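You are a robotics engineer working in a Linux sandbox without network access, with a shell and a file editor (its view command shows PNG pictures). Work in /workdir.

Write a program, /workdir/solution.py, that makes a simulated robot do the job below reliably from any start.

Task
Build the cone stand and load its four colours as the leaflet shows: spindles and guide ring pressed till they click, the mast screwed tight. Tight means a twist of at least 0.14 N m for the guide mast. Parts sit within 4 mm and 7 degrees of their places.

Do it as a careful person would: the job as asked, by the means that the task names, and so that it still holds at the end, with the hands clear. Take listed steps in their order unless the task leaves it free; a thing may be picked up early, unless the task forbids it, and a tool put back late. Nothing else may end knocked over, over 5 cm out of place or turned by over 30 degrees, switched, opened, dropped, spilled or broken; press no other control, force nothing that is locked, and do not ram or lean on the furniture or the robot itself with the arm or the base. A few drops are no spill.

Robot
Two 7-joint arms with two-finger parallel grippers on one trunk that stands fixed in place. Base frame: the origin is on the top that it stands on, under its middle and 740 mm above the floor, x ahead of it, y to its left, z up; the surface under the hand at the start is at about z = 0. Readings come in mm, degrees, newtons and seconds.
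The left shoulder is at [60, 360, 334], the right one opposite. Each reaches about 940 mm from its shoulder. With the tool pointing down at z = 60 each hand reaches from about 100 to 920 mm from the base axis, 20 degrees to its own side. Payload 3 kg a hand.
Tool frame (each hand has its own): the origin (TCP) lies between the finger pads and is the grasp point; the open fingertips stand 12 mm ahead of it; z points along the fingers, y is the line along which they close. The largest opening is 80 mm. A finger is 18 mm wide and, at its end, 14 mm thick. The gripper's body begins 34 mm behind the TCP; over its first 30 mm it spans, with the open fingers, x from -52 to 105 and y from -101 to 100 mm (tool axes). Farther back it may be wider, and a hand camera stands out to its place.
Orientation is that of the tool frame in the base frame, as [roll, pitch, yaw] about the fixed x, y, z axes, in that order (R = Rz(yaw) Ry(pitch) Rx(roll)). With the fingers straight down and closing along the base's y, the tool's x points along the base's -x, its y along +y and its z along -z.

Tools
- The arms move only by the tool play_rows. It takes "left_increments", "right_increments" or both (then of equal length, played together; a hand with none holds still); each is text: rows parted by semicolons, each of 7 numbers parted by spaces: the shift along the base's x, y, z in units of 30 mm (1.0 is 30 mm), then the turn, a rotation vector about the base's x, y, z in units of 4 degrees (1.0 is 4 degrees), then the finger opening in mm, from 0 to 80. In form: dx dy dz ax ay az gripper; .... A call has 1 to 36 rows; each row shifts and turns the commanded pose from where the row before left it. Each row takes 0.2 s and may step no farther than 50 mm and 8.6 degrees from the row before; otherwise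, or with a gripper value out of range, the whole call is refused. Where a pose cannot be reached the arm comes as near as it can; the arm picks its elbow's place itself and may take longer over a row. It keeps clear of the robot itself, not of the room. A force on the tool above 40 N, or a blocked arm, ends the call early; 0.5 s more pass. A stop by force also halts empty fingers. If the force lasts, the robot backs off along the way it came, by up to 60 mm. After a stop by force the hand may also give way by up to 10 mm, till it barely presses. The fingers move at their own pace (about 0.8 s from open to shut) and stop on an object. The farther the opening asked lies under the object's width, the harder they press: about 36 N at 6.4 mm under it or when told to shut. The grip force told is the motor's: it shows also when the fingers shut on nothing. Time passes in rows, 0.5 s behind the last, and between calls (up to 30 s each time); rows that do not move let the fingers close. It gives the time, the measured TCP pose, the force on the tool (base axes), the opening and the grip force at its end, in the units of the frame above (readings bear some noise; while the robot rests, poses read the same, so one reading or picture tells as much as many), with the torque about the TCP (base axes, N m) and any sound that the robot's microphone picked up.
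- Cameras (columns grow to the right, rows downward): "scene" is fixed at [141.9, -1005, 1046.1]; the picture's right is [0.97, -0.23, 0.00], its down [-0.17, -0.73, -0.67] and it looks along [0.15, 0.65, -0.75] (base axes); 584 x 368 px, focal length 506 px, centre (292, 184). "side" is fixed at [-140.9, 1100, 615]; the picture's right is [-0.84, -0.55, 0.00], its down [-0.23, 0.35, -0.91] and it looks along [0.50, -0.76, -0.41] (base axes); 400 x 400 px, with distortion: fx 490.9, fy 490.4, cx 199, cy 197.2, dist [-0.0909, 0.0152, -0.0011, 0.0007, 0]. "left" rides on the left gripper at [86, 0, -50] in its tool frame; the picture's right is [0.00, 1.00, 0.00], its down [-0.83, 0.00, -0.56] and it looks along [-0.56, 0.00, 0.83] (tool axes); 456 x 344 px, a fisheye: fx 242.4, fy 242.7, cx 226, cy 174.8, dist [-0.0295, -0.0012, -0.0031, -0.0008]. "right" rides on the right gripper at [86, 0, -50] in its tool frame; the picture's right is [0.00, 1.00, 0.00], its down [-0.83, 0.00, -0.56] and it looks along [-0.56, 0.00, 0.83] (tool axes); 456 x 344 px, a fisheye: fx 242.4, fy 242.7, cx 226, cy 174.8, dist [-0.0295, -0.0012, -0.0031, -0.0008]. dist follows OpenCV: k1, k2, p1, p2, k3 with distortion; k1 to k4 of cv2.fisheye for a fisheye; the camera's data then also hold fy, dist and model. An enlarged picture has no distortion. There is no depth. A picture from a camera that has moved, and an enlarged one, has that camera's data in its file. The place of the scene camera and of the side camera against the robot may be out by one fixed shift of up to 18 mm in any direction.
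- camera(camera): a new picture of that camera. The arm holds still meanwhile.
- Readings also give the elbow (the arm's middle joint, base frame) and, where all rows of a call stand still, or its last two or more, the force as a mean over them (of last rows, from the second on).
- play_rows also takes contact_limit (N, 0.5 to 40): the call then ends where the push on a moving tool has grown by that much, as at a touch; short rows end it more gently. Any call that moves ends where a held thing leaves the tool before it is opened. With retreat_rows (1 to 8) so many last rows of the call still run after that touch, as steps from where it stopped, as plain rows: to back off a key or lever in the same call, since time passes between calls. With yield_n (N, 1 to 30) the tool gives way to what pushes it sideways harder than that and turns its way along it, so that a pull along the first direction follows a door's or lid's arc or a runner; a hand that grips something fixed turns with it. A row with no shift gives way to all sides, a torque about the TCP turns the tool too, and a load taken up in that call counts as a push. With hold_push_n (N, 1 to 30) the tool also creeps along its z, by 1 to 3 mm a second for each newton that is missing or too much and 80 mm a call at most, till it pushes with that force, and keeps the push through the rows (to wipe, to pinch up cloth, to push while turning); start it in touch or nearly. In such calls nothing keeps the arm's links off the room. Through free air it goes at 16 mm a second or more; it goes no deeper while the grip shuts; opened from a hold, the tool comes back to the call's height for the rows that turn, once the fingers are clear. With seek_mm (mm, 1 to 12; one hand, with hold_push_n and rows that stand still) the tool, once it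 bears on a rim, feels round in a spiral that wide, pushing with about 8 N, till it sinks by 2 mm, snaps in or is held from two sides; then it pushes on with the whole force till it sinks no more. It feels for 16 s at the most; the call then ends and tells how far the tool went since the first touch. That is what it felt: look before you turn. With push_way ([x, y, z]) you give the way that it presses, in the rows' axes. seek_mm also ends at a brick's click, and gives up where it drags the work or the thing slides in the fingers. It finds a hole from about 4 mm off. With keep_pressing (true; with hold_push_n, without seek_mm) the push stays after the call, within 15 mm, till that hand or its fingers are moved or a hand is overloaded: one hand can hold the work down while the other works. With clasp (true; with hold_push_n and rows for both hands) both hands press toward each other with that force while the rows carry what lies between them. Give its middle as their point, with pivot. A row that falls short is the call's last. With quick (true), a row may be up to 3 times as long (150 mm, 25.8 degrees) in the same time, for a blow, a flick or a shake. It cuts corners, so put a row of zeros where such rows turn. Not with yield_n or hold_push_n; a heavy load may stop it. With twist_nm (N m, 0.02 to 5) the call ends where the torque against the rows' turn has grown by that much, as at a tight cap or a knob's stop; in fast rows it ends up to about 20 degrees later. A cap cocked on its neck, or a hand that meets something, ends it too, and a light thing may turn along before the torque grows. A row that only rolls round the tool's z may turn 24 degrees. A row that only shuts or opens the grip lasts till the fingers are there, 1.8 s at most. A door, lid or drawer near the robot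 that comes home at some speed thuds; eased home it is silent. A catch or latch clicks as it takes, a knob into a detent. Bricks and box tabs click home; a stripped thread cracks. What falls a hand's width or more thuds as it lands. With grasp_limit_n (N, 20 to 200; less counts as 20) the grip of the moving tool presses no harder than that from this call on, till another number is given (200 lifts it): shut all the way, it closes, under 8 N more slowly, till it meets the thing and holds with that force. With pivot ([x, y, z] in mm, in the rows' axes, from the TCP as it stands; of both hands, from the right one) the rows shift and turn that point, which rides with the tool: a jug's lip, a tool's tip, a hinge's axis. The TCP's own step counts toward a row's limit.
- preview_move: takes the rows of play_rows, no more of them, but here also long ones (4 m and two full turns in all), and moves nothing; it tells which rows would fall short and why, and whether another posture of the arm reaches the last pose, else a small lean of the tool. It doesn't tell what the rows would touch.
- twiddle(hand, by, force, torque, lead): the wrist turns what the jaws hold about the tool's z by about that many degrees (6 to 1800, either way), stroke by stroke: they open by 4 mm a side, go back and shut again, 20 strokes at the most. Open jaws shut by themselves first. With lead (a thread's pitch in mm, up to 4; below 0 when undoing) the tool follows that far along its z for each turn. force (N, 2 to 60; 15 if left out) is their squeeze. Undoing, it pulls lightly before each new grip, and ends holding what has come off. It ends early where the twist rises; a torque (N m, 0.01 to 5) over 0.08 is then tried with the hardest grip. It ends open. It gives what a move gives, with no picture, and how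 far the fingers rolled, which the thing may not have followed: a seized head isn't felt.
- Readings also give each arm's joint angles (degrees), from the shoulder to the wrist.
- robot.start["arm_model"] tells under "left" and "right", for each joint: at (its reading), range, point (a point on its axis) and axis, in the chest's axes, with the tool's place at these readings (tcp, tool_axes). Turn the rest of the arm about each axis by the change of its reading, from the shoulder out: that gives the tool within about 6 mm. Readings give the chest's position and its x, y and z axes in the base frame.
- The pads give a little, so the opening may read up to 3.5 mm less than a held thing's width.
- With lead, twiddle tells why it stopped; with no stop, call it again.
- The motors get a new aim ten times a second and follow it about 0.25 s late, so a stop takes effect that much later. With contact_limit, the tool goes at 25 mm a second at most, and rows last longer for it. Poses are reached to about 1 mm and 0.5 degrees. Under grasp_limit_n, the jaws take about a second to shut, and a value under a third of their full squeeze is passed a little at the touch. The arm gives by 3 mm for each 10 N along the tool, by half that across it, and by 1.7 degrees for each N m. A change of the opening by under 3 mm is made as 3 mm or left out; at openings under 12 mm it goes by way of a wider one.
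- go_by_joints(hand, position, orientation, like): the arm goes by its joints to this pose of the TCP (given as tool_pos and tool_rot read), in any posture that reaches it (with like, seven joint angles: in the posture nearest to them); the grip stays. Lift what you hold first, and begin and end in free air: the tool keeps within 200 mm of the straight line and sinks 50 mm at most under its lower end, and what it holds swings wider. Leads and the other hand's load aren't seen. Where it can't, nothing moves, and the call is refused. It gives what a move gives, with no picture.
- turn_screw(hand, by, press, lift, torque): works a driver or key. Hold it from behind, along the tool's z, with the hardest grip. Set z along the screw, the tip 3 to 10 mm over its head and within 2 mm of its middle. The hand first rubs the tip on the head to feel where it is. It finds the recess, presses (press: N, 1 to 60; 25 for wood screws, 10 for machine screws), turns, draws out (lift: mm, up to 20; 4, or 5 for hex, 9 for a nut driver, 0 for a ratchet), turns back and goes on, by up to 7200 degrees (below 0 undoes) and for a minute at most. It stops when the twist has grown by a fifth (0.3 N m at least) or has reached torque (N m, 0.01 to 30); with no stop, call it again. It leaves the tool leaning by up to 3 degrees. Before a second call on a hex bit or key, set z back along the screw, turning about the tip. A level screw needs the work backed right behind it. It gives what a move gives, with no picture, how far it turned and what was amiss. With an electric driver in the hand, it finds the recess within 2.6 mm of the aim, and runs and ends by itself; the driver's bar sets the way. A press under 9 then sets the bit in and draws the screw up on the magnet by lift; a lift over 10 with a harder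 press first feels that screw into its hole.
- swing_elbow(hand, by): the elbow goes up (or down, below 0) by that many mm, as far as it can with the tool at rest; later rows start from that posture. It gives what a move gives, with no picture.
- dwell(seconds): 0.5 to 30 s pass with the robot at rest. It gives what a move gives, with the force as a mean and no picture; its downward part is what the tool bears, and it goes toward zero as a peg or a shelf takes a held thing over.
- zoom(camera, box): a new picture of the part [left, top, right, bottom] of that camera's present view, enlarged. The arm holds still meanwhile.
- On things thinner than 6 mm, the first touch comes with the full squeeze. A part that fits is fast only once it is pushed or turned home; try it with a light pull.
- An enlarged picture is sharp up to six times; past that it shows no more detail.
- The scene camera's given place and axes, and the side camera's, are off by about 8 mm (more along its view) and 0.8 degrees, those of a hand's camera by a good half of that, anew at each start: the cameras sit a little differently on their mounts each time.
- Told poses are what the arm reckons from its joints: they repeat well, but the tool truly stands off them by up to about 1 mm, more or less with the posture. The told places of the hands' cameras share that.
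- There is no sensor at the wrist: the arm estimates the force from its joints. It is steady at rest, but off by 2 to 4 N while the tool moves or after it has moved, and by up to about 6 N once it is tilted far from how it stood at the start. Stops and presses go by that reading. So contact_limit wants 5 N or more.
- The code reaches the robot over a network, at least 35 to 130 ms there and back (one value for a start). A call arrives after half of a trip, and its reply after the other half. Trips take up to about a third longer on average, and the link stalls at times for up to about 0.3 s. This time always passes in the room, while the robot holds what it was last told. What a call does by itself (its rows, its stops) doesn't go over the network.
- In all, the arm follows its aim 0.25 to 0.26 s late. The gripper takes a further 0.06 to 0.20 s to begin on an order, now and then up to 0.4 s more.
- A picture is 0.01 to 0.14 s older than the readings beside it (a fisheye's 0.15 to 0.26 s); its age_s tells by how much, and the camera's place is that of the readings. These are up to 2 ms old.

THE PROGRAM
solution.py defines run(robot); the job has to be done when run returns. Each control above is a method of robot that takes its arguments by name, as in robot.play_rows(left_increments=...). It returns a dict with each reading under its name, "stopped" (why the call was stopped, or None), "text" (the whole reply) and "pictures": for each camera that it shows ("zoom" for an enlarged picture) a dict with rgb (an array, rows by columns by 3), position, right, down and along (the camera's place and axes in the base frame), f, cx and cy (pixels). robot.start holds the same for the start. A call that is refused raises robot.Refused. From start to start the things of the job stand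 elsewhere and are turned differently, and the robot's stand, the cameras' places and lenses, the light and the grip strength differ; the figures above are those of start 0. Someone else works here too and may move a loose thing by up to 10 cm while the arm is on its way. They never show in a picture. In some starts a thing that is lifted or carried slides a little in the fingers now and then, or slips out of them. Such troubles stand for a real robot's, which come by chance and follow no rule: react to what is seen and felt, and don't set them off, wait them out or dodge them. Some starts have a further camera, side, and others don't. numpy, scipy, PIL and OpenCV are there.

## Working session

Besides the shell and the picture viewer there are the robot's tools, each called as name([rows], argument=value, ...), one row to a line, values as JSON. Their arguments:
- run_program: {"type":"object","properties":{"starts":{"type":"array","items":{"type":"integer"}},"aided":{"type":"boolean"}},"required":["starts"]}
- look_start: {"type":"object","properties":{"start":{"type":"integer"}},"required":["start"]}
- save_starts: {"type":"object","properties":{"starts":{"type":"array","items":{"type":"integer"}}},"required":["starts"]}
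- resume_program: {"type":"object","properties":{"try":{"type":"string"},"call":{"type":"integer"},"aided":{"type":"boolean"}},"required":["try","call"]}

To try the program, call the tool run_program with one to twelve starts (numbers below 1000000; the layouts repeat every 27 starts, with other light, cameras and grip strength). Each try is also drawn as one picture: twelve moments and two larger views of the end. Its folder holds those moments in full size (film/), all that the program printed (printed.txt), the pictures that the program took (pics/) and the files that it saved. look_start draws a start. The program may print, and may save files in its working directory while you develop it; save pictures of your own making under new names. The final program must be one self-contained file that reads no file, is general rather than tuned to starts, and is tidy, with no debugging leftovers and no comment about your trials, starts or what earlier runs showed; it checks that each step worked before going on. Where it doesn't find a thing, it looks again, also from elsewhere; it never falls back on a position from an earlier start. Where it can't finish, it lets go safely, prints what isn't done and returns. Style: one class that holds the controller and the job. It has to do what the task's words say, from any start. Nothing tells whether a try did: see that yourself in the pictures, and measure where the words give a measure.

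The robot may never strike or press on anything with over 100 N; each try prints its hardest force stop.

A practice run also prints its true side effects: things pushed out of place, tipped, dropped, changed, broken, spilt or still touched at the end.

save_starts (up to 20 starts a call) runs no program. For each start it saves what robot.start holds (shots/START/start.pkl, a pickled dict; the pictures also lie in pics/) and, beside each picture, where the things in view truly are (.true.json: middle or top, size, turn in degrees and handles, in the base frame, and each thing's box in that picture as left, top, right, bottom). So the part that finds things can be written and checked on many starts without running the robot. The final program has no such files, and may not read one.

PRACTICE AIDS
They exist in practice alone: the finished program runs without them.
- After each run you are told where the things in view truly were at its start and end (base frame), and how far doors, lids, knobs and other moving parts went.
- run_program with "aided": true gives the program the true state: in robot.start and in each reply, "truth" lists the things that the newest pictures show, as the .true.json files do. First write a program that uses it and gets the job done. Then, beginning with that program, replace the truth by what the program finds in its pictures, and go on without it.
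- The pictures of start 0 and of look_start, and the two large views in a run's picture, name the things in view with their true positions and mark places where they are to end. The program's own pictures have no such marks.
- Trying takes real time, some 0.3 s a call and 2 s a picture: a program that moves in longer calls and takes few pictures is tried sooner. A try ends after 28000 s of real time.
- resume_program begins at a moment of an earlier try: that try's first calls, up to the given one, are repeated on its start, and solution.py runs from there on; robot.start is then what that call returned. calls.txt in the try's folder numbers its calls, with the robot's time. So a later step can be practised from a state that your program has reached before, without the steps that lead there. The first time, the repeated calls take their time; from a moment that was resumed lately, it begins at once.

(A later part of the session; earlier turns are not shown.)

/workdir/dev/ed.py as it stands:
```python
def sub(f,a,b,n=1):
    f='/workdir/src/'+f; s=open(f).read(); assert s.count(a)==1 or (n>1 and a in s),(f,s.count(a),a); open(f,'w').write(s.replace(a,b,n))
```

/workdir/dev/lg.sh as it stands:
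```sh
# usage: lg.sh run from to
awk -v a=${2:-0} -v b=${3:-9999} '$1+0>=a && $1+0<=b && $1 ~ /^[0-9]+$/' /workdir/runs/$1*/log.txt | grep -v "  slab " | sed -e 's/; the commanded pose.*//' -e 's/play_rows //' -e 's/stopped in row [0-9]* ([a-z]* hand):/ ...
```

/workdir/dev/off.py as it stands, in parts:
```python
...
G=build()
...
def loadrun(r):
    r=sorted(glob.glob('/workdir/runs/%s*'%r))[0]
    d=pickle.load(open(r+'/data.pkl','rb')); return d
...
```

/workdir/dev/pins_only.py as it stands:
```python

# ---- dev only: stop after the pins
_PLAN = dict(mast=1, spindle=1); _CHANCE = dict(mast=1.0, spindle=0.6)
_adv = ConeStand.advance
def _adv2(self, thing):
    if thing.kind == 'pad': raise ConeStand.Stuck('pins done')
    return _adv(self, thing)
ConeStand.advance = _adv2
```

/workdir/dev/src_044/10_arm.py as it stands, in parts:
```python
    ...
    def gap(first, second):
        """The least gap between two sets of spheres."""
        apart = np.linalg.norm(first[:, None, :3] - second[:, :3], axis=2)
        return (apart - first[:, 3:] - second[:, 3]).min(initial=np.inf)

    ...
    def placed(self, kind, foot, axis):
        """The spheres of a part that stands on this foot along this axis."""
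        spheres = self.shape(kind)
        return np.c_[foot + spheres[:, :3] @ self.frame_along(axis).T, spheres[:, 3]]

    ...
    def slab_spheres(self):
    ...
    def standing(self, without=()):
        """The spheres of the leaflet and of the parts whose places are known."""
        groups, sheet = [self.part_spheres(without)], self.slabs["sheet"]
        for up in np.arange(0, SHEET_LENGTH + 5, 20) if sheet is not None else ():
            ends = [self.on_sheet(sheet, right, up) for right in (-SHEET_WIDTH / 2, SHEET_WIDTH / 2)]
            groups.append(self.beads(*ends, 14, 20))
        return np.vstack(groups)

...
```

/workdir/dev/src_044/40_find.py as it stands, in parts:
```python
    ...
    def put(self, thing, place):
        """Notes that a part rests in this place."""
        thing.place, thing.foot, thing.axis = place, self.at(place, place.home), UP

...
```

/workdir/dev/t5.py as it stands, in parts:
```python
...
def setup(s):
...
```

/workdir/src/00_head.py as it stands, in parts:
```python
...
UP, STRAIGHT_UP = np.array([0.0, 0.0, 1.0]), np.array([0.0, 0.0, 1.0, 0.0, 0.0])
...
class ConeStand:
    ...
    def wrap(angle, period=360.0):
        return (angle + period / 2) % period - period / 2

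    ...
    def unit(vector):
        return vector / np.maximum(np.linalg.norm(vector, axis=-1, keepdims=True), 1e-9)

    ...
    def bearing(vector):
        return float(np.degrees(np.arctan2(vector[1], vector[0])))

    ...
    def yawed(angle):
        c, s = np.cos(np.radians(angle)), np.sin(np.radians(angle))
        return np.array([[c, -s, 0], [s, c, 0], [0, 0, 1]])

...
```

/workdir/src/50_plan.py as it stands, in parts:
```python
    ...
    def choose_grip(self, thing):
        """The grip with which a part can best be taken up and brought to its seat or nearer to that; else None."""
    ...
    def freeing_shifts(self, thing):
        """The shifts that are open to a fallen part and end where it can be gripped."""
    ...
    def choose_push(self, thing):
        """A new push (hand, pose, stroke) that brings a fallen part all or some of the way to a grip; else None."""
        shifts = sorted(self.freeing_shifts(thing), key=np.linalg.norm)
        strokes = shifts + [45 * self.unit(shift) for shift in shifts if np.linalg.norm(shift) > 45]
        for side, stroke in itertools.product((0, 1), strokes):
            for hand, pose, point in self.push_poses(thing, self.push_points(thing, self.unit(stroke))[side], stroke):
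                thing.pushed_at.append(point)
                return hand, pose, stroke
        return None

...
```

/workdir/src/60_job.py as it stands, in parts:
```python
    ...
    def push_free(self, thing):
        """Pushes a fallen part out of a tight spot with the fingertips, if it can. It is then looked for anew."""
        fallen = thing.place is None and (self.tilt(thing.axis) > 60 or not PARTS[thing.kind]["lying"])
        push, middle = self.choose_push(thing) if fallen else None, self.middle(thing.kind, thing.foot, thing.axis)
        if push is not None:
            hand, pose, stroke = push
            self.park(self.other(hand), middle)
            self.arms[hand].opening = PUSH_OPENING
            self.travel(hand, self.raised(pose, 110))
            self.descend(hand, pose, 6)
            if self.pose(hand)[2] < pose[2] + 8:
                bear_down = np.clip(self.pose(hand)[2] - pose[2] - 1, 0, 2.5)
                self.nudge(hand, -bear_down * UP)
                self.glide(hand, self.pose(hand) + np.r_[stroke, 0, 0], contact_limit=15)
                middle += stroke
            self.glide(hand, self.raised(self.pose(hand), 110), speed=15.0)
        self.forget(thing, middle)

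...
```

```bash
cd /workdir && python3 - <<'EOF'
import sys; sys.path.insert(0,'dev')
from ed import sub
sub('50_plan.py','''                thing.pushed_at.append(point)
                return hand, pose, stroke
''','''                return hand, pose, stroke, point
''')
sub('50_plan.py','''"""A new push (hand, pose, stroke) that brings a fallen part all or some of the way to a grip; else None."""''','''"""A new push (hand, pose, stroke, point) that brings a fallen part nearer to a grip; else None."""''')
sub('60_job.py','''            hand, pose, stroke = push
''','''            hand, pose, stroke, point = push
            thing.pushed_at.append(point)
''')
EOF
cat > dev/t48.py <<'EOF'
from t5 import *
# rods lying against slab edges
kind=sys.argv[1]; rng=np.random.default_rng(int(sys.argv[2])); res=[]
for k in range(int(sys.argv[3])):
    s=int(rng.integers(0,27)); c=setup(s)
    if c is None: continue
    i=0 if kind=='mast' else int(rng.integers(1,5)); th=c.things[i]
    if i:
        for t in c.things[:5]:
            if t is not th: c.put(t,t.goal)
    th.place=None; c.arms['left'].facing=0.
    name,side=[('plate',90),('plate',90),('block',-90),('block',-90),('plate',0),('plate',180),('plate',-90),('block',90)][int(rng.integers(0,8))]
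    sl=c.slabs[name]; half=G['SLABS'][name]['half']
    if name=='block' and abs(c.wrap(sl[2]))>90: side=-side
    n=c.yawed(sl[2]+side)[:,0]; t=np.cross(UP,n)*rng.choice([-1,1]); hw,hl=(half[1],half[0]) if side%180 else half
    u=rng.uniform(-hl+30,hl-30); mid=np.array([*sl[:2],0])+hw*n+u*t
    L=172 if kind=='mast' else 84; o0,o1=(8.8,12.7) if kind=='mast' else (8.7,6.8)
    f=mid-L/2*t+o0*(n+UP); e=mid+L/2*t+o1*(n+UP); th.foot,th.axis=f,c.unit(e-f)
    own=c.placed(kind,th.foot,th.axis)
    if c.gap(own,np.vstack([c.slab_spheres(),c.standing([th])]))<-3: continue
    t0=time.time(); out=[]; ok=False
    for step in range(5):
        if c.choose_grip(th): out.append('GRIP'); ok=True; break
        r=c.choose_push(th)
        if r is None: out.append('none(%d)'%len(list(c.freeing_shifts(th)))); break
        top=r[3][2]>4
        out.append('%s%.0f@%.0f/t%.0f/l%.0f'%('top' if top else 'end',np.linalg.norm(r[2]),c.wrap(c.bearing(r[2])-c.bearing(th.axis)),c.wrap(r[1][3]-c.bearing(r[2])),r[1][4]))
        th.pushed_at.append(r[3]); th.foot=th.foot+r[2]*(0.4 if top else 1-10/np.linalg.norm(r[2]))
    res.append(ok); print(s,i,name,side,'u%.0f'%u,' '.join(out),'%.0fs'%(time.time()-t0),flush=True)
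print(sum(res),'of',len(res))
EOF
cd dev; (OMP_NUM_THREADS=1 timeout 560 python3 t48.py spindle 1 30 > /tmp/sp.txt 2>&1 &) ; OMP_NUM_THREADS=1 timeout 560 python3 t48.py mast 2 30 > /tmp/ma.txt 2>&1; sleep 5; cat /tmp/sp.txt /tmp/ma.txt
```

```text
12 3 plate -90 u-46 end45@0/t90/l0 none(5) 44s
22 4 plate 90 u-10 top45@-180/t-105/l0 end70@-180/t-105/l0 GRIP 15s
7 4 block -90 u9 end120@0/t90/l0 GRIP 5s
2 1 plate -90 u5 top45@0/t-75/l0 top45@-180/t105/l0 top45@0/t-75/l0 none(5) 117s
22 2 block -90 u-37 end90@180/t-105/l0 GRIP 6s
3 2 block 90 u-18 end110@177/t90/l0 GRIP 5s
24 1 plate 0 u33 end70@0/t90/l0 GRIP 5s
1 2 block -90 u91 end30@0/t-90/l0 GRIP 4s
20 4 plate 90 u5 end90@0/t-90/l0 GRIP 5s
24 2 plate 180 u61 top45@180/t-105/l0 none(2) 24s
11 3 block -90 u23 end100@0/t-90/l0 GRIP 5s
12 4 block -90 u79 end50@0/t75/l0 GRIP 6s
11 1 plate 180 u-5 end100@0/t-90/l0 GRIP 4s
9 1 block -90 u67 end200@179/t30/l12 GRIP 9s
5 3 plate -90 u44 end60@1/t75/l0 GRIP 5s
15 3 plate 180 u33 end60@-1/t-105/l0 GRIP 4s
1 1 plate 0 u24 none(0) 4s
20 4 plate -90 u39 none(3) 24s
9 1 block -90 u67 end60@11/t75/l12 GRIP 7s
22 0 block -90 u60 end30@-1/t-90/l36 GRIP 6s
8 0 block -90 u19 top70@0/t-135/l24 end40@0/t-90/l36 GRIP 14s
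5 0 plate 0 u20 none(0) 5s
8 0 plate 0 u-9 end150@0/t-120/l0 GRIP 5s
4 0 plate 180 u-10 top70@0/t0/l0 end40@0/t15/l-12 GRIP 8s
5 0 plate 180 u24 top140@-180/t75/l0 end80@-180/t-105/l0 GRIP 11s
26 0 block -90 u-59 end90@-180/t75/l36 GRIP 20s
8 0 block -90 u74 GRIP 1s
13 0 block 90 u-35 end120@0/t90/l36 GRIP 5s
24 0 block 90 u37 top50@0/t0/l0 top30@0/t0/l0 end20@-11/t105/l-24 GRIP 22s
12 0 plate 180 u-51 end70@-180/t75/l0 GRIP 4s
25 0 plate 90 u23 top200@-180/t120/l0 end120@-180/t120/l-12 GRIP 10s
23 0 block -90 u27 end110@1/t90/l36 top30@0/t0/l0 top30@0/t0/l0 end40@-180/t15/l24 none(3) 58s
12 0 block -90 u18 end70@0/t90/l36 GRIP 5s
13 0 block -90 u-12 end100@0/t90/l36 GRIP 19s
13 0 block 90 u63 end20@0/t-105/l50 GRIP 7s
16 0 block -90 u37 end140@172/t90/l36 GRIP 11s
17 0 block -90 u-54 end100@-180/t-75/l36 GRIP 6s
14 0 block -90 u-88 end45@0/t-180/l36 end45@0/t0/l0 end110@0/t-90/l36 GRIP 16s
14 0 plate 180 u52 GRIP 2s
12 0 block -90 u-22 end110@0/t90/l36 GRIP 5s
18 0 block 90 u51 none(2) 26s
15 0 plate -90 u-39 end90@-1/t90/l36 GRIP 5s
26 0 plate 90 u13 end50@6/t-90/l0 GRIP 4s
4 0 plate 90 u-62 end90@10/t-90/l-12 GRIP 7s
23 0 plate -90 u-6 none(3) 36s
2 0 plate 0 u16 none(0) 14s
16 0 plate 0 u33 none(0) 8s
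25 0 plate 90 u15 top120@1/t75/l0 end70@6/t105/l-12 GRIP 10s
23 of 29
```

```bash
cd /workdir && cat src/*.py dev/hooks.py dev/drop.py dev/pins_only.py > solution.py && echo "_GUTTER = True" >> solution.py && python3 -m py_compile solution.py
```

```text
(no output)
```

run_program(starts=[163,164,146,150,157], aided=true)

```text
start 163: the program ran to its end; ended at 716 s after 359 calls; force stops 0; side effects: none; picture: runs/049_start163/film.png
truly, at the start (base frame, mm): cone stand base middle [326.0, 19.0, 8.0], turned -71.0 degrees; felt pad middle [298.0, 281.0, 5.0], turned -91.0 degrees; red embroidery cone middle [412.0, -185.0, 50.0], turned -106.0 degrees; felt pad middle [278.0, 355.0, 5.0], turned -92.0 degrees; yellow embroidery cone middle [190.0, -255.0, 50.0], turned -71.0 degrees; felt pad middle [414.0, 297.0, 5.0], turned -56.0 degrees; green embroidery cone middle [401.0, -272.0, 50.0], turned -78.0 degrees; felt pad middle [381.0, 422.0, 5.0], turned -76.0 degrees; blue embroidery cone middle [284.0, -209.0, 50.0], turned -93.0 degrees; cone spindle middle [222.0, 191.0, 52.0], turned -91.0 degrees; cone spindle middle [272.0, 191.0, 52.0], turned -91.0 degrees; cone spindle middle [322.0, 190.0, 52.0], turned -91.0 degrees; cone spindle middle [372.0, 189.0, 52.0], turned -91.0 degrees; guide mast middle [422.0, 188.0, 95.0], turned -91.0 degrees; guide ring middle [273.0, -391.0, 13.0], turned -92.0 degrees; cone stand leaflet middle [592.0, -13.0, 133.0], turned -99.0 degrees
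truly, at the end (base frame, mm): cone stand base middle [326.0, 19.0, 8.0], turned -71.0 degrees; felt pad middle [298.0, 281.0, 5.0], turned -91.0 degrees; red embroidery cone middle [412.0, -185.0, 50.0], turned -106.0 degrees; felt pad middle [278.0, 355.0, 5.0], turned -92.0 degrees; yellow embroidery cone middle [190.0, -255.0, 50.0], turned -71.0 degrees; felt pad middle [414.0, 297.0, 5.0], turned -56.0 degrees; green embroidery cone middle [401.0, -272.0, 50.0], turned -78.0 degrees; felt pad middle [381.0, 422.0, 5.0], turned -76.0 degrees; blue embroidery cone middle [284.0, -209.0, 50.0], turned -93.0 degrees; cone spindle middle [295.0, -44.0, 47.0], turned -116.0 degrees; cone spindle middle [263.0, 51.0, 47.0], turned -25.0 degrees; cone spindle middle [390.0, -12.0, 47.0], turned 154.0 degrees; cone spindle middle [357.0, 83.0, 47.0], turned 17.0 degrees; guide mast middle [326.0, 19.0, 90.0], turned -118.0 degrees; guide ring middle [273.0, -391.0, 13.0], turned -92.0 degrees; ribbon reel middle [744.0, 380.0, 11.0], turned -80.0 degrees
Trying again: the guide mast slipped out of the right hand
Trying again: the spindle slipped out of the left hand
Stopping: pins done
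Not done: felt pad, felt pad, felt pad, felt pad, red cone, yellow cone, green cone, blue cone, guide ring

start 164: the program ran to its end; ended at 1598 s after 899 calls; force stops 0; side effects: none; picture: runs/049_start164/film.png
truly, at the start (base frame, mm): cone stand base middle [361.0, -3.0, 8.0], turned -77.0 degrees; felt pad middle [211.0, 314.0, 5.0], turned -69.0 degrees; red embroidery cone middle [363.0, -190.0, 50.0], turned -84.0 degrees; felt pad middle [309.0, 319.0, 5.0], turned -121.0 degrees; yellow embroidery cone middle [263.0, -277.0, 50.0], turned -111.0 degrees; felt pad middle [440.0, 302.0, 5.0], turned -80.0 degrees; green embroidery cone middle [467.0, -232.0, 50.0], turned -77.0 degrees; felt pad middle [401.0, 415.0, 5.0], turned -54.0 degrees; blue embroidery cone middle [232.0, -176.0, 50.0], turned -65.0 degrees; cone spindle middle [239.0, 192.0, 52.0], turned -87.0 degrees; cone spindle middle [289.0, 195.0, 52.0], turned -87.0 degrees; cone spindle middle [339.0, 197.0, 52.0], turned -87.0 degrees; cone spindle middle [389.0, 200.0, 52.0], turned -87.0 degrees; guide mast middle [439.0, 202.0, 95.0], turned -87.0 degrees; guide ring middle [446.0, -416.0, 13.0], turned -115.0 degrees; cone stand leaflet middle [631.0, -27.0, 133.0], turned -85.0 degrees
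truly, at the end (base frame, mm): cone stand base middle [361.0, -3.0, 8.0], turned -77.0 degrees; felt pad middle [211.0, 314.0, 5.0], turned -69.0 degrees; red embroidery cone middle [363.0, -190.0, 50.0], turned -84.0 degrees; felt pad middle [309.0, 319.0, 5.0], turned -121.0 degrees; yellow embroidery cone middle [263.0, -277.0, 50.0], turned -111.0 degrees; felt pad middle [440.0, 302.0, 5.0], turned -80.0 degrees; green embroidery cone middle [467.0, -232.0, 50.0], turned -77.0 degrees; felt pad middle [401.0, 415.0, 5.0], turned -54.0 degrees; blue embroidery cone middle [232.0, -176.0, 50.0], turned -65.0 degrees; cone spindle middle [323.0, -63.0, 47.0], turned -112.0 degrees; cone spindle middle [301.0, 35.0, 47.0], turned -145.0 degrees; cone spindle middle [420.0, -41.0, 47.0], turned 0.0 degrees; cone spindle middle [399.0, 57.0, 47.0], turned -105.0 degrees; guide mast middle [361.0, -3.0, 90.0], turned 7.0 degrees; guide ring middle [446.0, -416.0, 13.0], turned -115.0 degrees; ribbon reel middle [744.0, 380.0, 11.0], turned -80.0 degrees
Trying again: the guide mast slipped out of the right hand
Trying again: the spindle slipped out of the left hand
Trying again: the spindle slipped out of the left hand
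Trying again: the fingers missed the spindle
Trying again: the spindle did not find its hole
Trying again: the spindle slipped out of the left hand
Trying again: the spindle slipped out of the left hand
Trying again: the right hand did not get to its pose
Stopping: pins done
Not done: felt pad, felt pad, felt pad, felt pad, red cone, yellow cone, green cone, blue cone, guide ring

start 146: the program ran to its end; ended at 1247 s after 654 calls; force stops 0; side effects: none; picture: runs/049_start146/film.png
truly, at the start (base frame, mm): cone stand base middle [332.0, 11.0, 8.0], turned -101.0 degrees; felt pad middle [159.0, 251.0, 5.0], turned -111.0 degrees; red embroidery cone middle [493.0, -114.0, 50.0], turned -103.0 degrees; felt pad middle [248.0, 389.0, 5.0], turned -89.0 degrees; yellow embroidery cone middle [261.0, -249.0, 50.0], turned -115.0 degrees; felt pad middle [428.0, 294.0, 5.0], turned -98.0 degrees; green embroidery cone middle [458.0, -262.0, 50.0], turned -75.0 degrees; felt pad middle [526.0, 348.0, 5.0], turned -99.0 degrees; blue embroidery cone middle [335.0, -154.0, 50.0], turned -84.0 degrees; cone spindle middle [273.0, 173.0, 52.0], turned -80.0 degrees; cone spindle middle [323.0, 182.0, 52.0], turned -80.0 degrees; cone spindle middle [372.0, 191.0, 52.0], turned -80.0 degrees; cone spindle middle [421.0, 200.0, 52.0], turned -80.0 degrees; guide mast middle [470.0, 209.0, 95.0], turned -80.0 degrees; guide ring middle [393.0, -434.0, 13.0], turned -58.0 degrees; cone stand leaflet middle [663.0, 52.0, 133.0], turned -93.0 degrees
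truly, at the end (base frame, mm): cone stand base middle [332.0, 11.0, 8.0], turned -101.0 degrees; felt pad middle [159.0, 251.0, 5.0], turned -111.0 degrees; red embroidery cone middle [493.0, -114.0, 50.0], turned -103.0 degrees; felt pad middle [248.0, 389.0, 5.0], turned -89.0 degrees; yellow embroidery cone middle [261.0, -249.0, 50.0], turned -115.0 degrees; felt pad middle [428.0, 294.0, 5.0], turned -98.0 degrees; green embroidery cone middle [458.0, -262.0, 50.0], turned -75.0 degrees; felt pad middle [526.0, 348.0, 5.0], turned -99.0 degrees; blue embroidery cone middle [335.0, -154.0, 50.0], turned -84.0 degrees; cone spindle middle [273.0, 173.0, 52.0], turned -79.0 degrees; cone spindle middle [322.0, 182.0, 52.0], turned -79.0 degrees; cone spindle middle [409.0, 134.0, 15.0], turned 25.0 degrees; cone spindle middle [391.0, 50.0, 47.0], turned 130.0 degrees; guide mast middle [332.0, 11.0, 90.0], turned -54.0 degrees; guide ring middle [393.0, -434.0, 13.0], turned -58.0 degrees; yarn cake middle [740.0, -165.0, 550.0], turned -89.0 degrees
Trying again: the guide mast slipped out of the right hand
Trying again: the spindle slipped out of the left hand
Trying again: the spindle slipped out of the right hand
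Stopping: the spindle was not found
Not done: spindle, spindle, spindle, felt pad, felt pad, felt pad, felt pad, red cone, yellow cone, green cone, blue cone, guide ring

start 150: the program ran to its end; ended at 1023 s after 537 calls; force stops 0; side effects: none; picture: runs/049_start150/film.png
truly, at the start (base frame, mm): cone stand base middle [321.0, 0.0, 8.0], turned -102.0 degrees; felt pad middle [162.0, 239.0, 5.0], turned -90.0 degrees; red embroidery cone middle [403.0, -188.0, 50.0], turned -108.0 degrees; felt pad middle [297.0, 335.0, 5.0], turned -81.0 degrees; yellow embroidery cone middle [201.0, -231.0, 50.0], turned -126.0 degrees; felt pad middle [399.0, 294.0, 5.0], turned -101.0 degrees; green embroidery cone middle [508.0, -215.0, 50.0], turned -71.0 degrees; felt pad middle [410.0, 394.0, 5.0], turned -100.0 degrees; blue embroidery cone middle [315.0, -206.0, 50.0], turned -88.0 degrees; cone spindle middle [282.0, 196.0, 52.0], turned -96.0 degrees; cone spindle middle [331.0, 191.0, 52.0], turned -96.0 degrees; cone spindle middle [381.0, 186.0, 52.0], turned -96.0 degrees; cone spindle middle [431.0, 181.0, 52.0], turned -96.0 degrees; guide mast middle [481.0, 177.0, 95.0], turned -96.0 degrees; guide ring middle [383.0, -383.0, 13.0], turned -114.0 degrees; cone stand leaflet middle [642.0, 54.0, 133.0], turned -86.0 degrees
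truly, at the end (base frame, mm): cone stand base middle [321.0, 0.0, 8.0], turned -102.0 degrees; felt pad middle [162.0, 239.0, 5.0], turned -90.0 degrees; red embroidery cone middle [403.0, -188.0, 50.0], turned -108.0 degrees; felt pad middle [297.0, 335.0, 5.0], turned -81.0 degrees; yellow embroidery cone middle [201.0, -231.0, 50.0], turned -126.0 degrees; felt pad middle [399.0, 294.0, 5.0], turned -101.0 degrees; green embroidery cone middle [508.0, -215.0, 50.0], turned -71.0 degrees; felt pad middle [410.0, 394.0, 5.0], turned -100.0 degrees; blue embroidery cone middle [315.0, -206.0, 50.0], turned -88.0 degrees; cone spindle middle [261.0, -38.0, 47.0], turned 108.0 degrees; cone spindle middle [283.0, 60.0, 47.0], turned 32.0 degrees; cone spindle middle [359.0, -59.0, 47.0], turned -108.0 degrees; cone spindle middle [380.0, 38.0, 47.0], turned -90.0 degrees; guide mast middle [321.0, 0.0, 90.0], turned -127.0 degrees; guide ring middle [383.0, -383.0, 13.0], turned -114.0 degrees; yarn cake middle [740.0, -370.0, 550.0], turned -95.0 degrees
Trying again: the guide mast slipped out of the right hand
Trying again: the spindle slipped out of the left hand
Trying again: the spindle slipped out of the left hand
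Trying again: the spindle slipped out of the right hand
Stopping: pins done
Not done: felt pad, felt pad, felt pad, felt pad, red cone, yellow cone, green cone, blue cone, guide ring

start 157: the program ran to its end; ended at 1285 s after 675 calls; force stops 0; side effects: none; picture: runs/049_start157/film.png
truly, at the start (base frame, mm): cone stand base middle [292.0, -1.0, 8.0], turned -99.0 degrees; felt pad middle [232.0, 293.0, 5.0], turned -106.0 degrees; red embroidery cone middle [386.0, -174.0, 50.0], turned -69.0 degrees; felt pad middle [279.0, 426.0, 5.0], turned -85.0 degrees; yellow embroidery cone middle [264.0, -252.0, 50.0], turned -68.0 degrees; felt pad middle [449.0, 290.0, 5.0], turned -97.0 degrees; green embroidery cone middle [348.0, -284.0, 50.0], turned -85.0 degrees; felt pad middle [422.0, 430.0, 5.0], turned -102.0 degrees; blue embroidery cone middle [213.0, -165.0, 50.0], turned -100.0 degrees; cone spindle middle [191.0, 183.0, 52.0], turned -89.0 degrees; cone spindle middle [241.0, 185.0, 52.0], turned -89.0 degrees; cone spindle middle [291.0, 186.0, 52.0], turned -89.0 degrees; cone spindle middle [341.0, 187.0, 52.0], turned -89.0 degrees; guide mast middle [391.0, 188.0, 95.0], turned -89.0 degrees; guide ring middle [356.0, -446.0, 13.0], turned -102.0 degrees; cone stand leaflet middle [580.0, -78.0, 133.0], turned -79.0 degrees
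truly, at the end (base frame, mm): cone stand base middle [292.0, -1.0, 8.0], turned -98.0 degrees; felt pad middle [232.0, 293.0, 5.0], turned -106.0 degrees; red embroidery cone middle [386.0, -174.0, 50.0], turned -69.0 degrees; felt pad middle [279.0, 426.0, 5.0], turned -85.0 degrees; yellow embroidery cone middle [264.0, -252.0, 50.0], turned -68.0 degrees; felt pad middle [449.0, 290.0, 5.0], turned -97.0 degrees; green embroidery cone middle [348.0, -284.0, 50.0], turned -85.0 degrees; felt pad middle [422.0, 430.0, 5.0], turned -102.0 degrees; blue embroidery cone middle [213.0, -165.0, 50.0], turned -100.0 degrees; cone spindle middle [235.0, -43.0, 47.0], turned -134.0 degrees; cone spindle middle [249.0, 56.0, 47.0], turned 37.0 degrees; cone spindle middle [334.0, -58.0, 48.0], turned -123.0 degrees; cone spindle middle [348.0, 41.0, 47.0], turned -1.0 degrees; guide mast middle [292.0, -1.0, 90.0], turned -49.0 degrees; guide ring middle [356.0, -446.0, 13.0], turned -102.0 degrees; yarn cake middle [740.0, -370.0, 550.0], turned -95.0 degrees
Trying again: the guide mast slipped out of the right hand
Trying again: the spindle slipped out of the right hand
Trying again: the spindle slipped out of the left hand
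Trying again: the spindle slipped out of the left hand
Trying again: no hand could get at the spindle
Trying again: no hand could get at the spindle
Trying again: no hand could get at the spindle
Stopping: pins done
Not done: felt pad, felt pad, felt pad, felt pad, red cone, yellow cone, green cone, blue cone, guide ring
```

```bash
cd /workdir && cp dev/cand_044.py solution.py; W=170 sh dev/lg.sh 049_start146 0 900 | grep -v refound | grep -A6 DROP | tail -12; python3 - <<'EOF'
import sys; sys.path.insert(0,'dev')
from off import *
d=loadrun('049_start146')
n0=[int(l.split()[0]) for l in open('runs/049_start146/log.txt') if 'DROP' in l][-1]
print([(e['n'],e['hand'][0],'z' if e['pic'].get('model')!='fisheye' else 'f') for e in d['views'] if e['n']>n0][:30])
print([t for t in d['views'][-1]['truth'] or [] if 'spindle' in t['name']][:0])
for e in d['views']:
    if e['n']>n0:
        T=[t for t in e['truth'] if 'cone spindle' in t['name'] and t['tilt']>20]
        if T: print(T[0]); break
EOF
W=150 sh dev/lg.sh 049_start164 0 1000 | grep -v refound | grep -B16 "did not find its hole" | cut -c1-150 | grep -v TOUCH;  W=150 sh dev/lg.sh 049_start164 0 1000 | grep -v refound | grep -B22 "fingers missed\|did not get to" | grep "FOUND\|GRIP\|close\|TROUBLE\| to \|off pose"
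```

```text
221 TROUBLE lose the spindle slipped out of the left hand fit 0.80
248 FOUND spindle mid [438.9 125. 8.8] [0.69, 0.72, -0.03] None 0.60 true-est [-0.9 -0. -0.8] tilt 91/92
248 GRIP spindle [409.9 94.7 10.2] [0.69, 0.72, -0.03] right 211 42 56 s0 c59 t=553
263 close [408.5 95.1 10.2] 0.76 true-est [ 0.5 -0.5 -0.8] tilt 91/92
267 picked 12.9 30.1
270 hold spindle [36.4 -0.5 48.9] -46.1 0.85 true-est [ 0.3 -0. 2.3] tilt 92/88 w 12.9 29.4
--
334 DROP spindle [377.7 156.8 137. ]
335 ! right t=704 [377.3 156.9 194.4] F [1.4, -0.7, -0.8] T [0.08, 0.13, 0.06] w 79.8 0.0 heard: thud
336 TROUBLE lose the spindle slipped out of the right hand fit 0.89
650 TROUBLE search the spindle was not found fit 0.23
654 cpu 183.38593458499997 real 1052.0497987270355 t 1246.5
[(350, 'l', 'f'), (353, 'l', 'f'), (357, 'l', 'z'), (362, 'l', 'z'), (367, 'l', 'z'), (372, 'l', 'z'), (377, 'l', 'z'), (382, 'l', 'z'), (387, 'l', 'z'), (392, 'l', 'z'), (397, 'l', 'z'), (402, 'l', 'z'), (407, 'l', 'z'), (412, 'l', 'z'), (416, 'l', 'f'), (419, 'l', 'f'), (422, 'l', 'f'), (425, 'l', 'f'), (428, 'l', 'f'), (431, 'l', 'f'), (435, 'l', 'f'), (439, 'l', 'f'), (442, 'l', 'f'), (445, 'l', 'f'), (449, 'l', 'z'), (454, 'l', 'z'), (459, 'l', 'z'), (464, 'l', 'z'), (468, 'l', 'f'), (472, 'l', 'f')]
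[]
{'name': 'cone spindle', 'centre': [409.0, 134.0, 15.0], 'size': [17.0, 17.0, 84.0], 'yaw': 25.0, 'tilt': 104, 'foot_top_z': [-5.0, 36.0]}
631 TROUBLE set_down the spindle did not find its hole fit 0.71
365 off pose left [ -4.1 -3.9 -10.4 0.1 0.4] [-0.5, -0.2, -1.6] [ 26.4 15.2 2.7 134.8 48.3 57.6 -145.1]
368 GRIP spindle [339.8 197.1 10. ] left 153 12 56 s0 c3 t=724
376 close [340.1 197.5 10. ] 0.73 true-est [-1.1 -0.5 0. ] tilt 0/0
383 to plate [ 50. -50.] 0.0 [102.4 11.2]
387 TROUBLE lose the spindle slipped out of the left hand fit 0.81
413 FOUND spindle mid [415.6 131.8 7.9] [0.71, 0.7, -0.02] None 0.61 true-est [-1.6 0.2 0.1] tilt 91/91
413 GRIP spindle [385.8 102.2 8.8] [0.71, 0.7, -0.02] left 225 12 56 s0 c29 t=788
419 close [385.8 103.4 8.8] 0.78 true-est [-1.7 -0.9 0.1] tilt 91/91
424 TROUBLE grasp the fingers missed the spindle fit 0.78
793 TROUBLE lose the spindle slipped out of the left hand fit 0.74
819 FOUND spindle mid [225.3 102.3 6.7] [-0.72, 0.69, -0.01] None 0.83 true-est [-0.3 0.7 1.3] tilt 91/91
819 GRIP spindle [255.5 73.1 7.3] [-0.72, 0.69, -0.01] right 316 42 56 s0 c26 t=1429
832 close [255.5 73.8 7.3] 0.81 true-est [-0.3 0.1 1.3] tilt 91/91
839 to plate [-50. -50.] 0.0 [252.6 -47.4]
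868 GRIP spindle [323.9 -63.3 5. ] right 103 32 56 s0 c21 t=1524
871 off pose right [ -3.4 -7. -1.8 110.2 -35.8] [0.4, 0.3, 1.6] [ 163.5 -7.6 -107.4 133.8 157.7 -32.7 -140.2]
872 off pose right [ -4.4 -9.6 -2.3 107.9 -35.5] [1.7, 0.7, 0.1] [ 163.1 -7.3 -107.3 134.1 158.3 -32.6 -138.5]
872 TROUBLE grasp the right hand did not get to its pose fit 0.71
```

```bash
cd /workdir; ls; ls dev | head -100; wc -l src/*.py; awk 'length>120' src/*.py; diff <(cat src/*.py) dev/cand_044.py | head -200
```

```text
__pycache__
dev
pics
runs
shots
solution.py
src
start0
a.png
am.py
b.png
cand_036.py
cand_044.py
col.py
col2.py
collect_body.py
cramp.py
drop.py
ed.py
exp1.py
exp_base.py
exp_body.py
exp_pad.py
exp_pad2.py
force_drag.py
geo.py
good_029.py
good_033.py
hooks.py
kin.py
lg.sh
lib0.py
m0.png
m1.png
m2.png
mk.sh
mont.py
off.py
pins_only.py
pv.py
reach.py
src_033
src_036
src_044
src_v1
sv.py
t1.py
t10.py
t11.py
t12.py
t13.py
t14.py
t15.py
t16.py
t17.py
t18.py
t19.py
t2.py
t20.py
t21.py
t22.py
t23.py
t24.py
t25.py
t26.py
t27.py
t28.py
t29.py
t3.py
t30.py
t31.py
t32.py
t33.py
t34.py
t35.py
t36.py
t37.py
t38.py
t39.py
t4.py
t40.py
t41.py
t42.py
t43.py
t44.py
t45.py
t46.py
t47.py
t48.py
t5.py
t6.py
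t7.py
t8.py
t9.py
tab.py
tr.py
   171 src/00_head.py
   267 src/10_arm.py
   231 src/20_move.py
   312 src/30_see.py
   398 src/40_find.py
   272 src/50_plan.py
   406 src/60_job.py
  2057 total
72d71
< FACE_ON_LEAN = -30.0  # under this lean the camera faces a held pin and cannot tell a swing from a slide
107c106
< MAX_ROWS, MAX_ATTEMPTS = 36, 24
---
> MAX_ROWS, MAX_ATTEMPTS = 36, 12
136,137c135
<                                place=None, goal=None, lost_at=None, hemmed_in=False, fast=False, done=False,
<                                tried=[], pushed_at=[])
---
>                                place=None, goal=None, lost_at=None, hemmed_in=False, fast=False, done=False, tried=[])
1501,1502c1499
<         steepness = max(0, last[4] - 45, 2 * (FACE_ON_LEAN - last[4]))
<         return 2 * max(0, 15 - gap) + strain + steepness + crowding + repeats, angles
---
>         return 2 * max(0, 15 - gap) + strain + max(0, abs(last[4]) - 45) + crowding + repeats, angles
1539,1540c1536,1537
<             depth = (thing.foot + along * thing.axis)[2] - self.fingertips(pose, 0)[:, 2].min()
<             if (depth < 2 or any(self.hand_gap(pose + up * grip.way, own, grip.opening) < 1 for up in (0, 15, 35))
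---
>             if ((thing.foot + along * thing.axis)[2] < self.fingertips(pose, 0)[:, 2].min() + 2
>                     or any(self.hand_gap(pose + up * grip.way, own, grip.opening) < 1 for up in (0, 15, 35))
1552c1549
<             grip.cost = cost + dislike + 10 * max(0, 5.5 - depth) * (thing.kind != "pad")
---
>             grip.cost = cost + dislike
1605,1608c1602
<         """Where the fingertips may take on a part: low behind it, or else, unless it is flat, bearing on its top.
< 
<         With each point come the marks that the fingers have to cover, so that they do not pass the part by.
<         """
---
>         """Where the fingertips may take on a part: low behind it, or else, unless it is flat, bearing on its top."""
1612,1614c1606
<         tops = own[::2, :3] + (own[::2, 3:] - 4) * UP if PARTS[thing.kind]["lying"] else []
<         return ([(behind, self.beads(rear[:3], rear[:3] - 60 * way, 0, 3))],
<                 [(top, np.array([[*top, 0]])) for top in tops])
---
>         return [behind], own[::2, :3] + (own[::2, 3:] - 4) * UP if PARTS[thing.kind]["lying"] else []
1618d1609
<         points = [(point, marks) for point, marks in points if all(self.apart(point, at) > 7 for at in thing.pushed_at)]
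1624c1615
<             for turn, offset, (point, marks) in itertools.product(turns, (0, 3, -3, 6, -6, 9, -9), points):
---
>             for turn, offset, point in itertools.product(turns, (0, 4, -4, 8, -8), points):
1627,1629c1618,1619
<                 if (self.hand_gap(pose, marks, PUSH_OPENING) < 1
<                         and all(self.hand_gap(one, near, PUSH_OPENING) > 1
<                                 and self.ground(self.fingertips(one, PUSH_OPENING)) < point[2] for one in pose + steps)
---
>                 if (all(self.hand_gap(one, near, PUSH_OPENING) > 1
>                         and self.ground(self.fingertips(one, PUSH_OPENING)) < point[2] for one in pose + steps)
1632c1622
<                     yield hand, pose, point
---
>                     yield hand, pose
1635c1625
<         """A new push (hand, pose, stroke, point) that brings a fallen part nearer to a grip; else None."""
---
>         """The hand, its pose and its stroke that bring a fallen part all or some of the way to a grip; else None."""
1639,1640c1629,1630
<             for hand, pose, point in self.push_poses(thing, self.push_points(thing, self.unit(stroke))[side], stroke):
<                 return hand, pose, stroke, point
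---
>             for hand, pose in self.push_poses(thing, self.push_points(thing, self.unit(stroke))[side], stroke):
>                 return hand, pose, stroke
1692,1693c1682
<             hand, pose, stroke, point = push
<             thing.pushed_at.append(point)
---
>             hand, pose, stroke = push
1820,1824c1809,1810
<         (tool, axes), freedoms = view.tool, self.level_freedoms(3)
<         if self.pose(hand)[4] < FACE_ON_LEAN:
<             freedoms = [[*(3 * axes[:, 1]), 0, 0, 0], [0, 0, 0, *(16 * axes[:, 1])]]
<         foot, axis, score = self.fit_part([view], held.thing, foot, axis, freedoms, foot + (tool - foot) @ axis * axis,
<                                           least_shown=0.15, reluctance=0.15)
---
>         tip, _, score = self.fit_part([view], held.thing, foot, axis, self.level_freedoms(3), least_shown=0.15,
>                                       reluctance=0.15)
1827c1813
<         held.foot, held.axis = (foot - tool) @ axes, axis @ axes
---
>         held.foot = (tip - view.tool[0]) @ view.tool[1]
1842,1843c1828
<         turns = (0, 50, -50, 180) if self.pose(hand)[4] > 0 else (90, -90)
<         points = [self.at(place, place.entry) - self.yawed(heading + turn) @ [12, 0, 0] for turn in turns]
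---
>         points = [self.at(place, place.entry) - self.yawed(heading + turn) @ [12, 0, 0] for turn in (0, 50, -50, 180)]
1862c1847
<         if not FACE_ON_LEAN <= self.pose(hand)[4] <= END_ON_LEAN:
---
>         if self.pose(hand)[4] > END_ON_LEAN:
```

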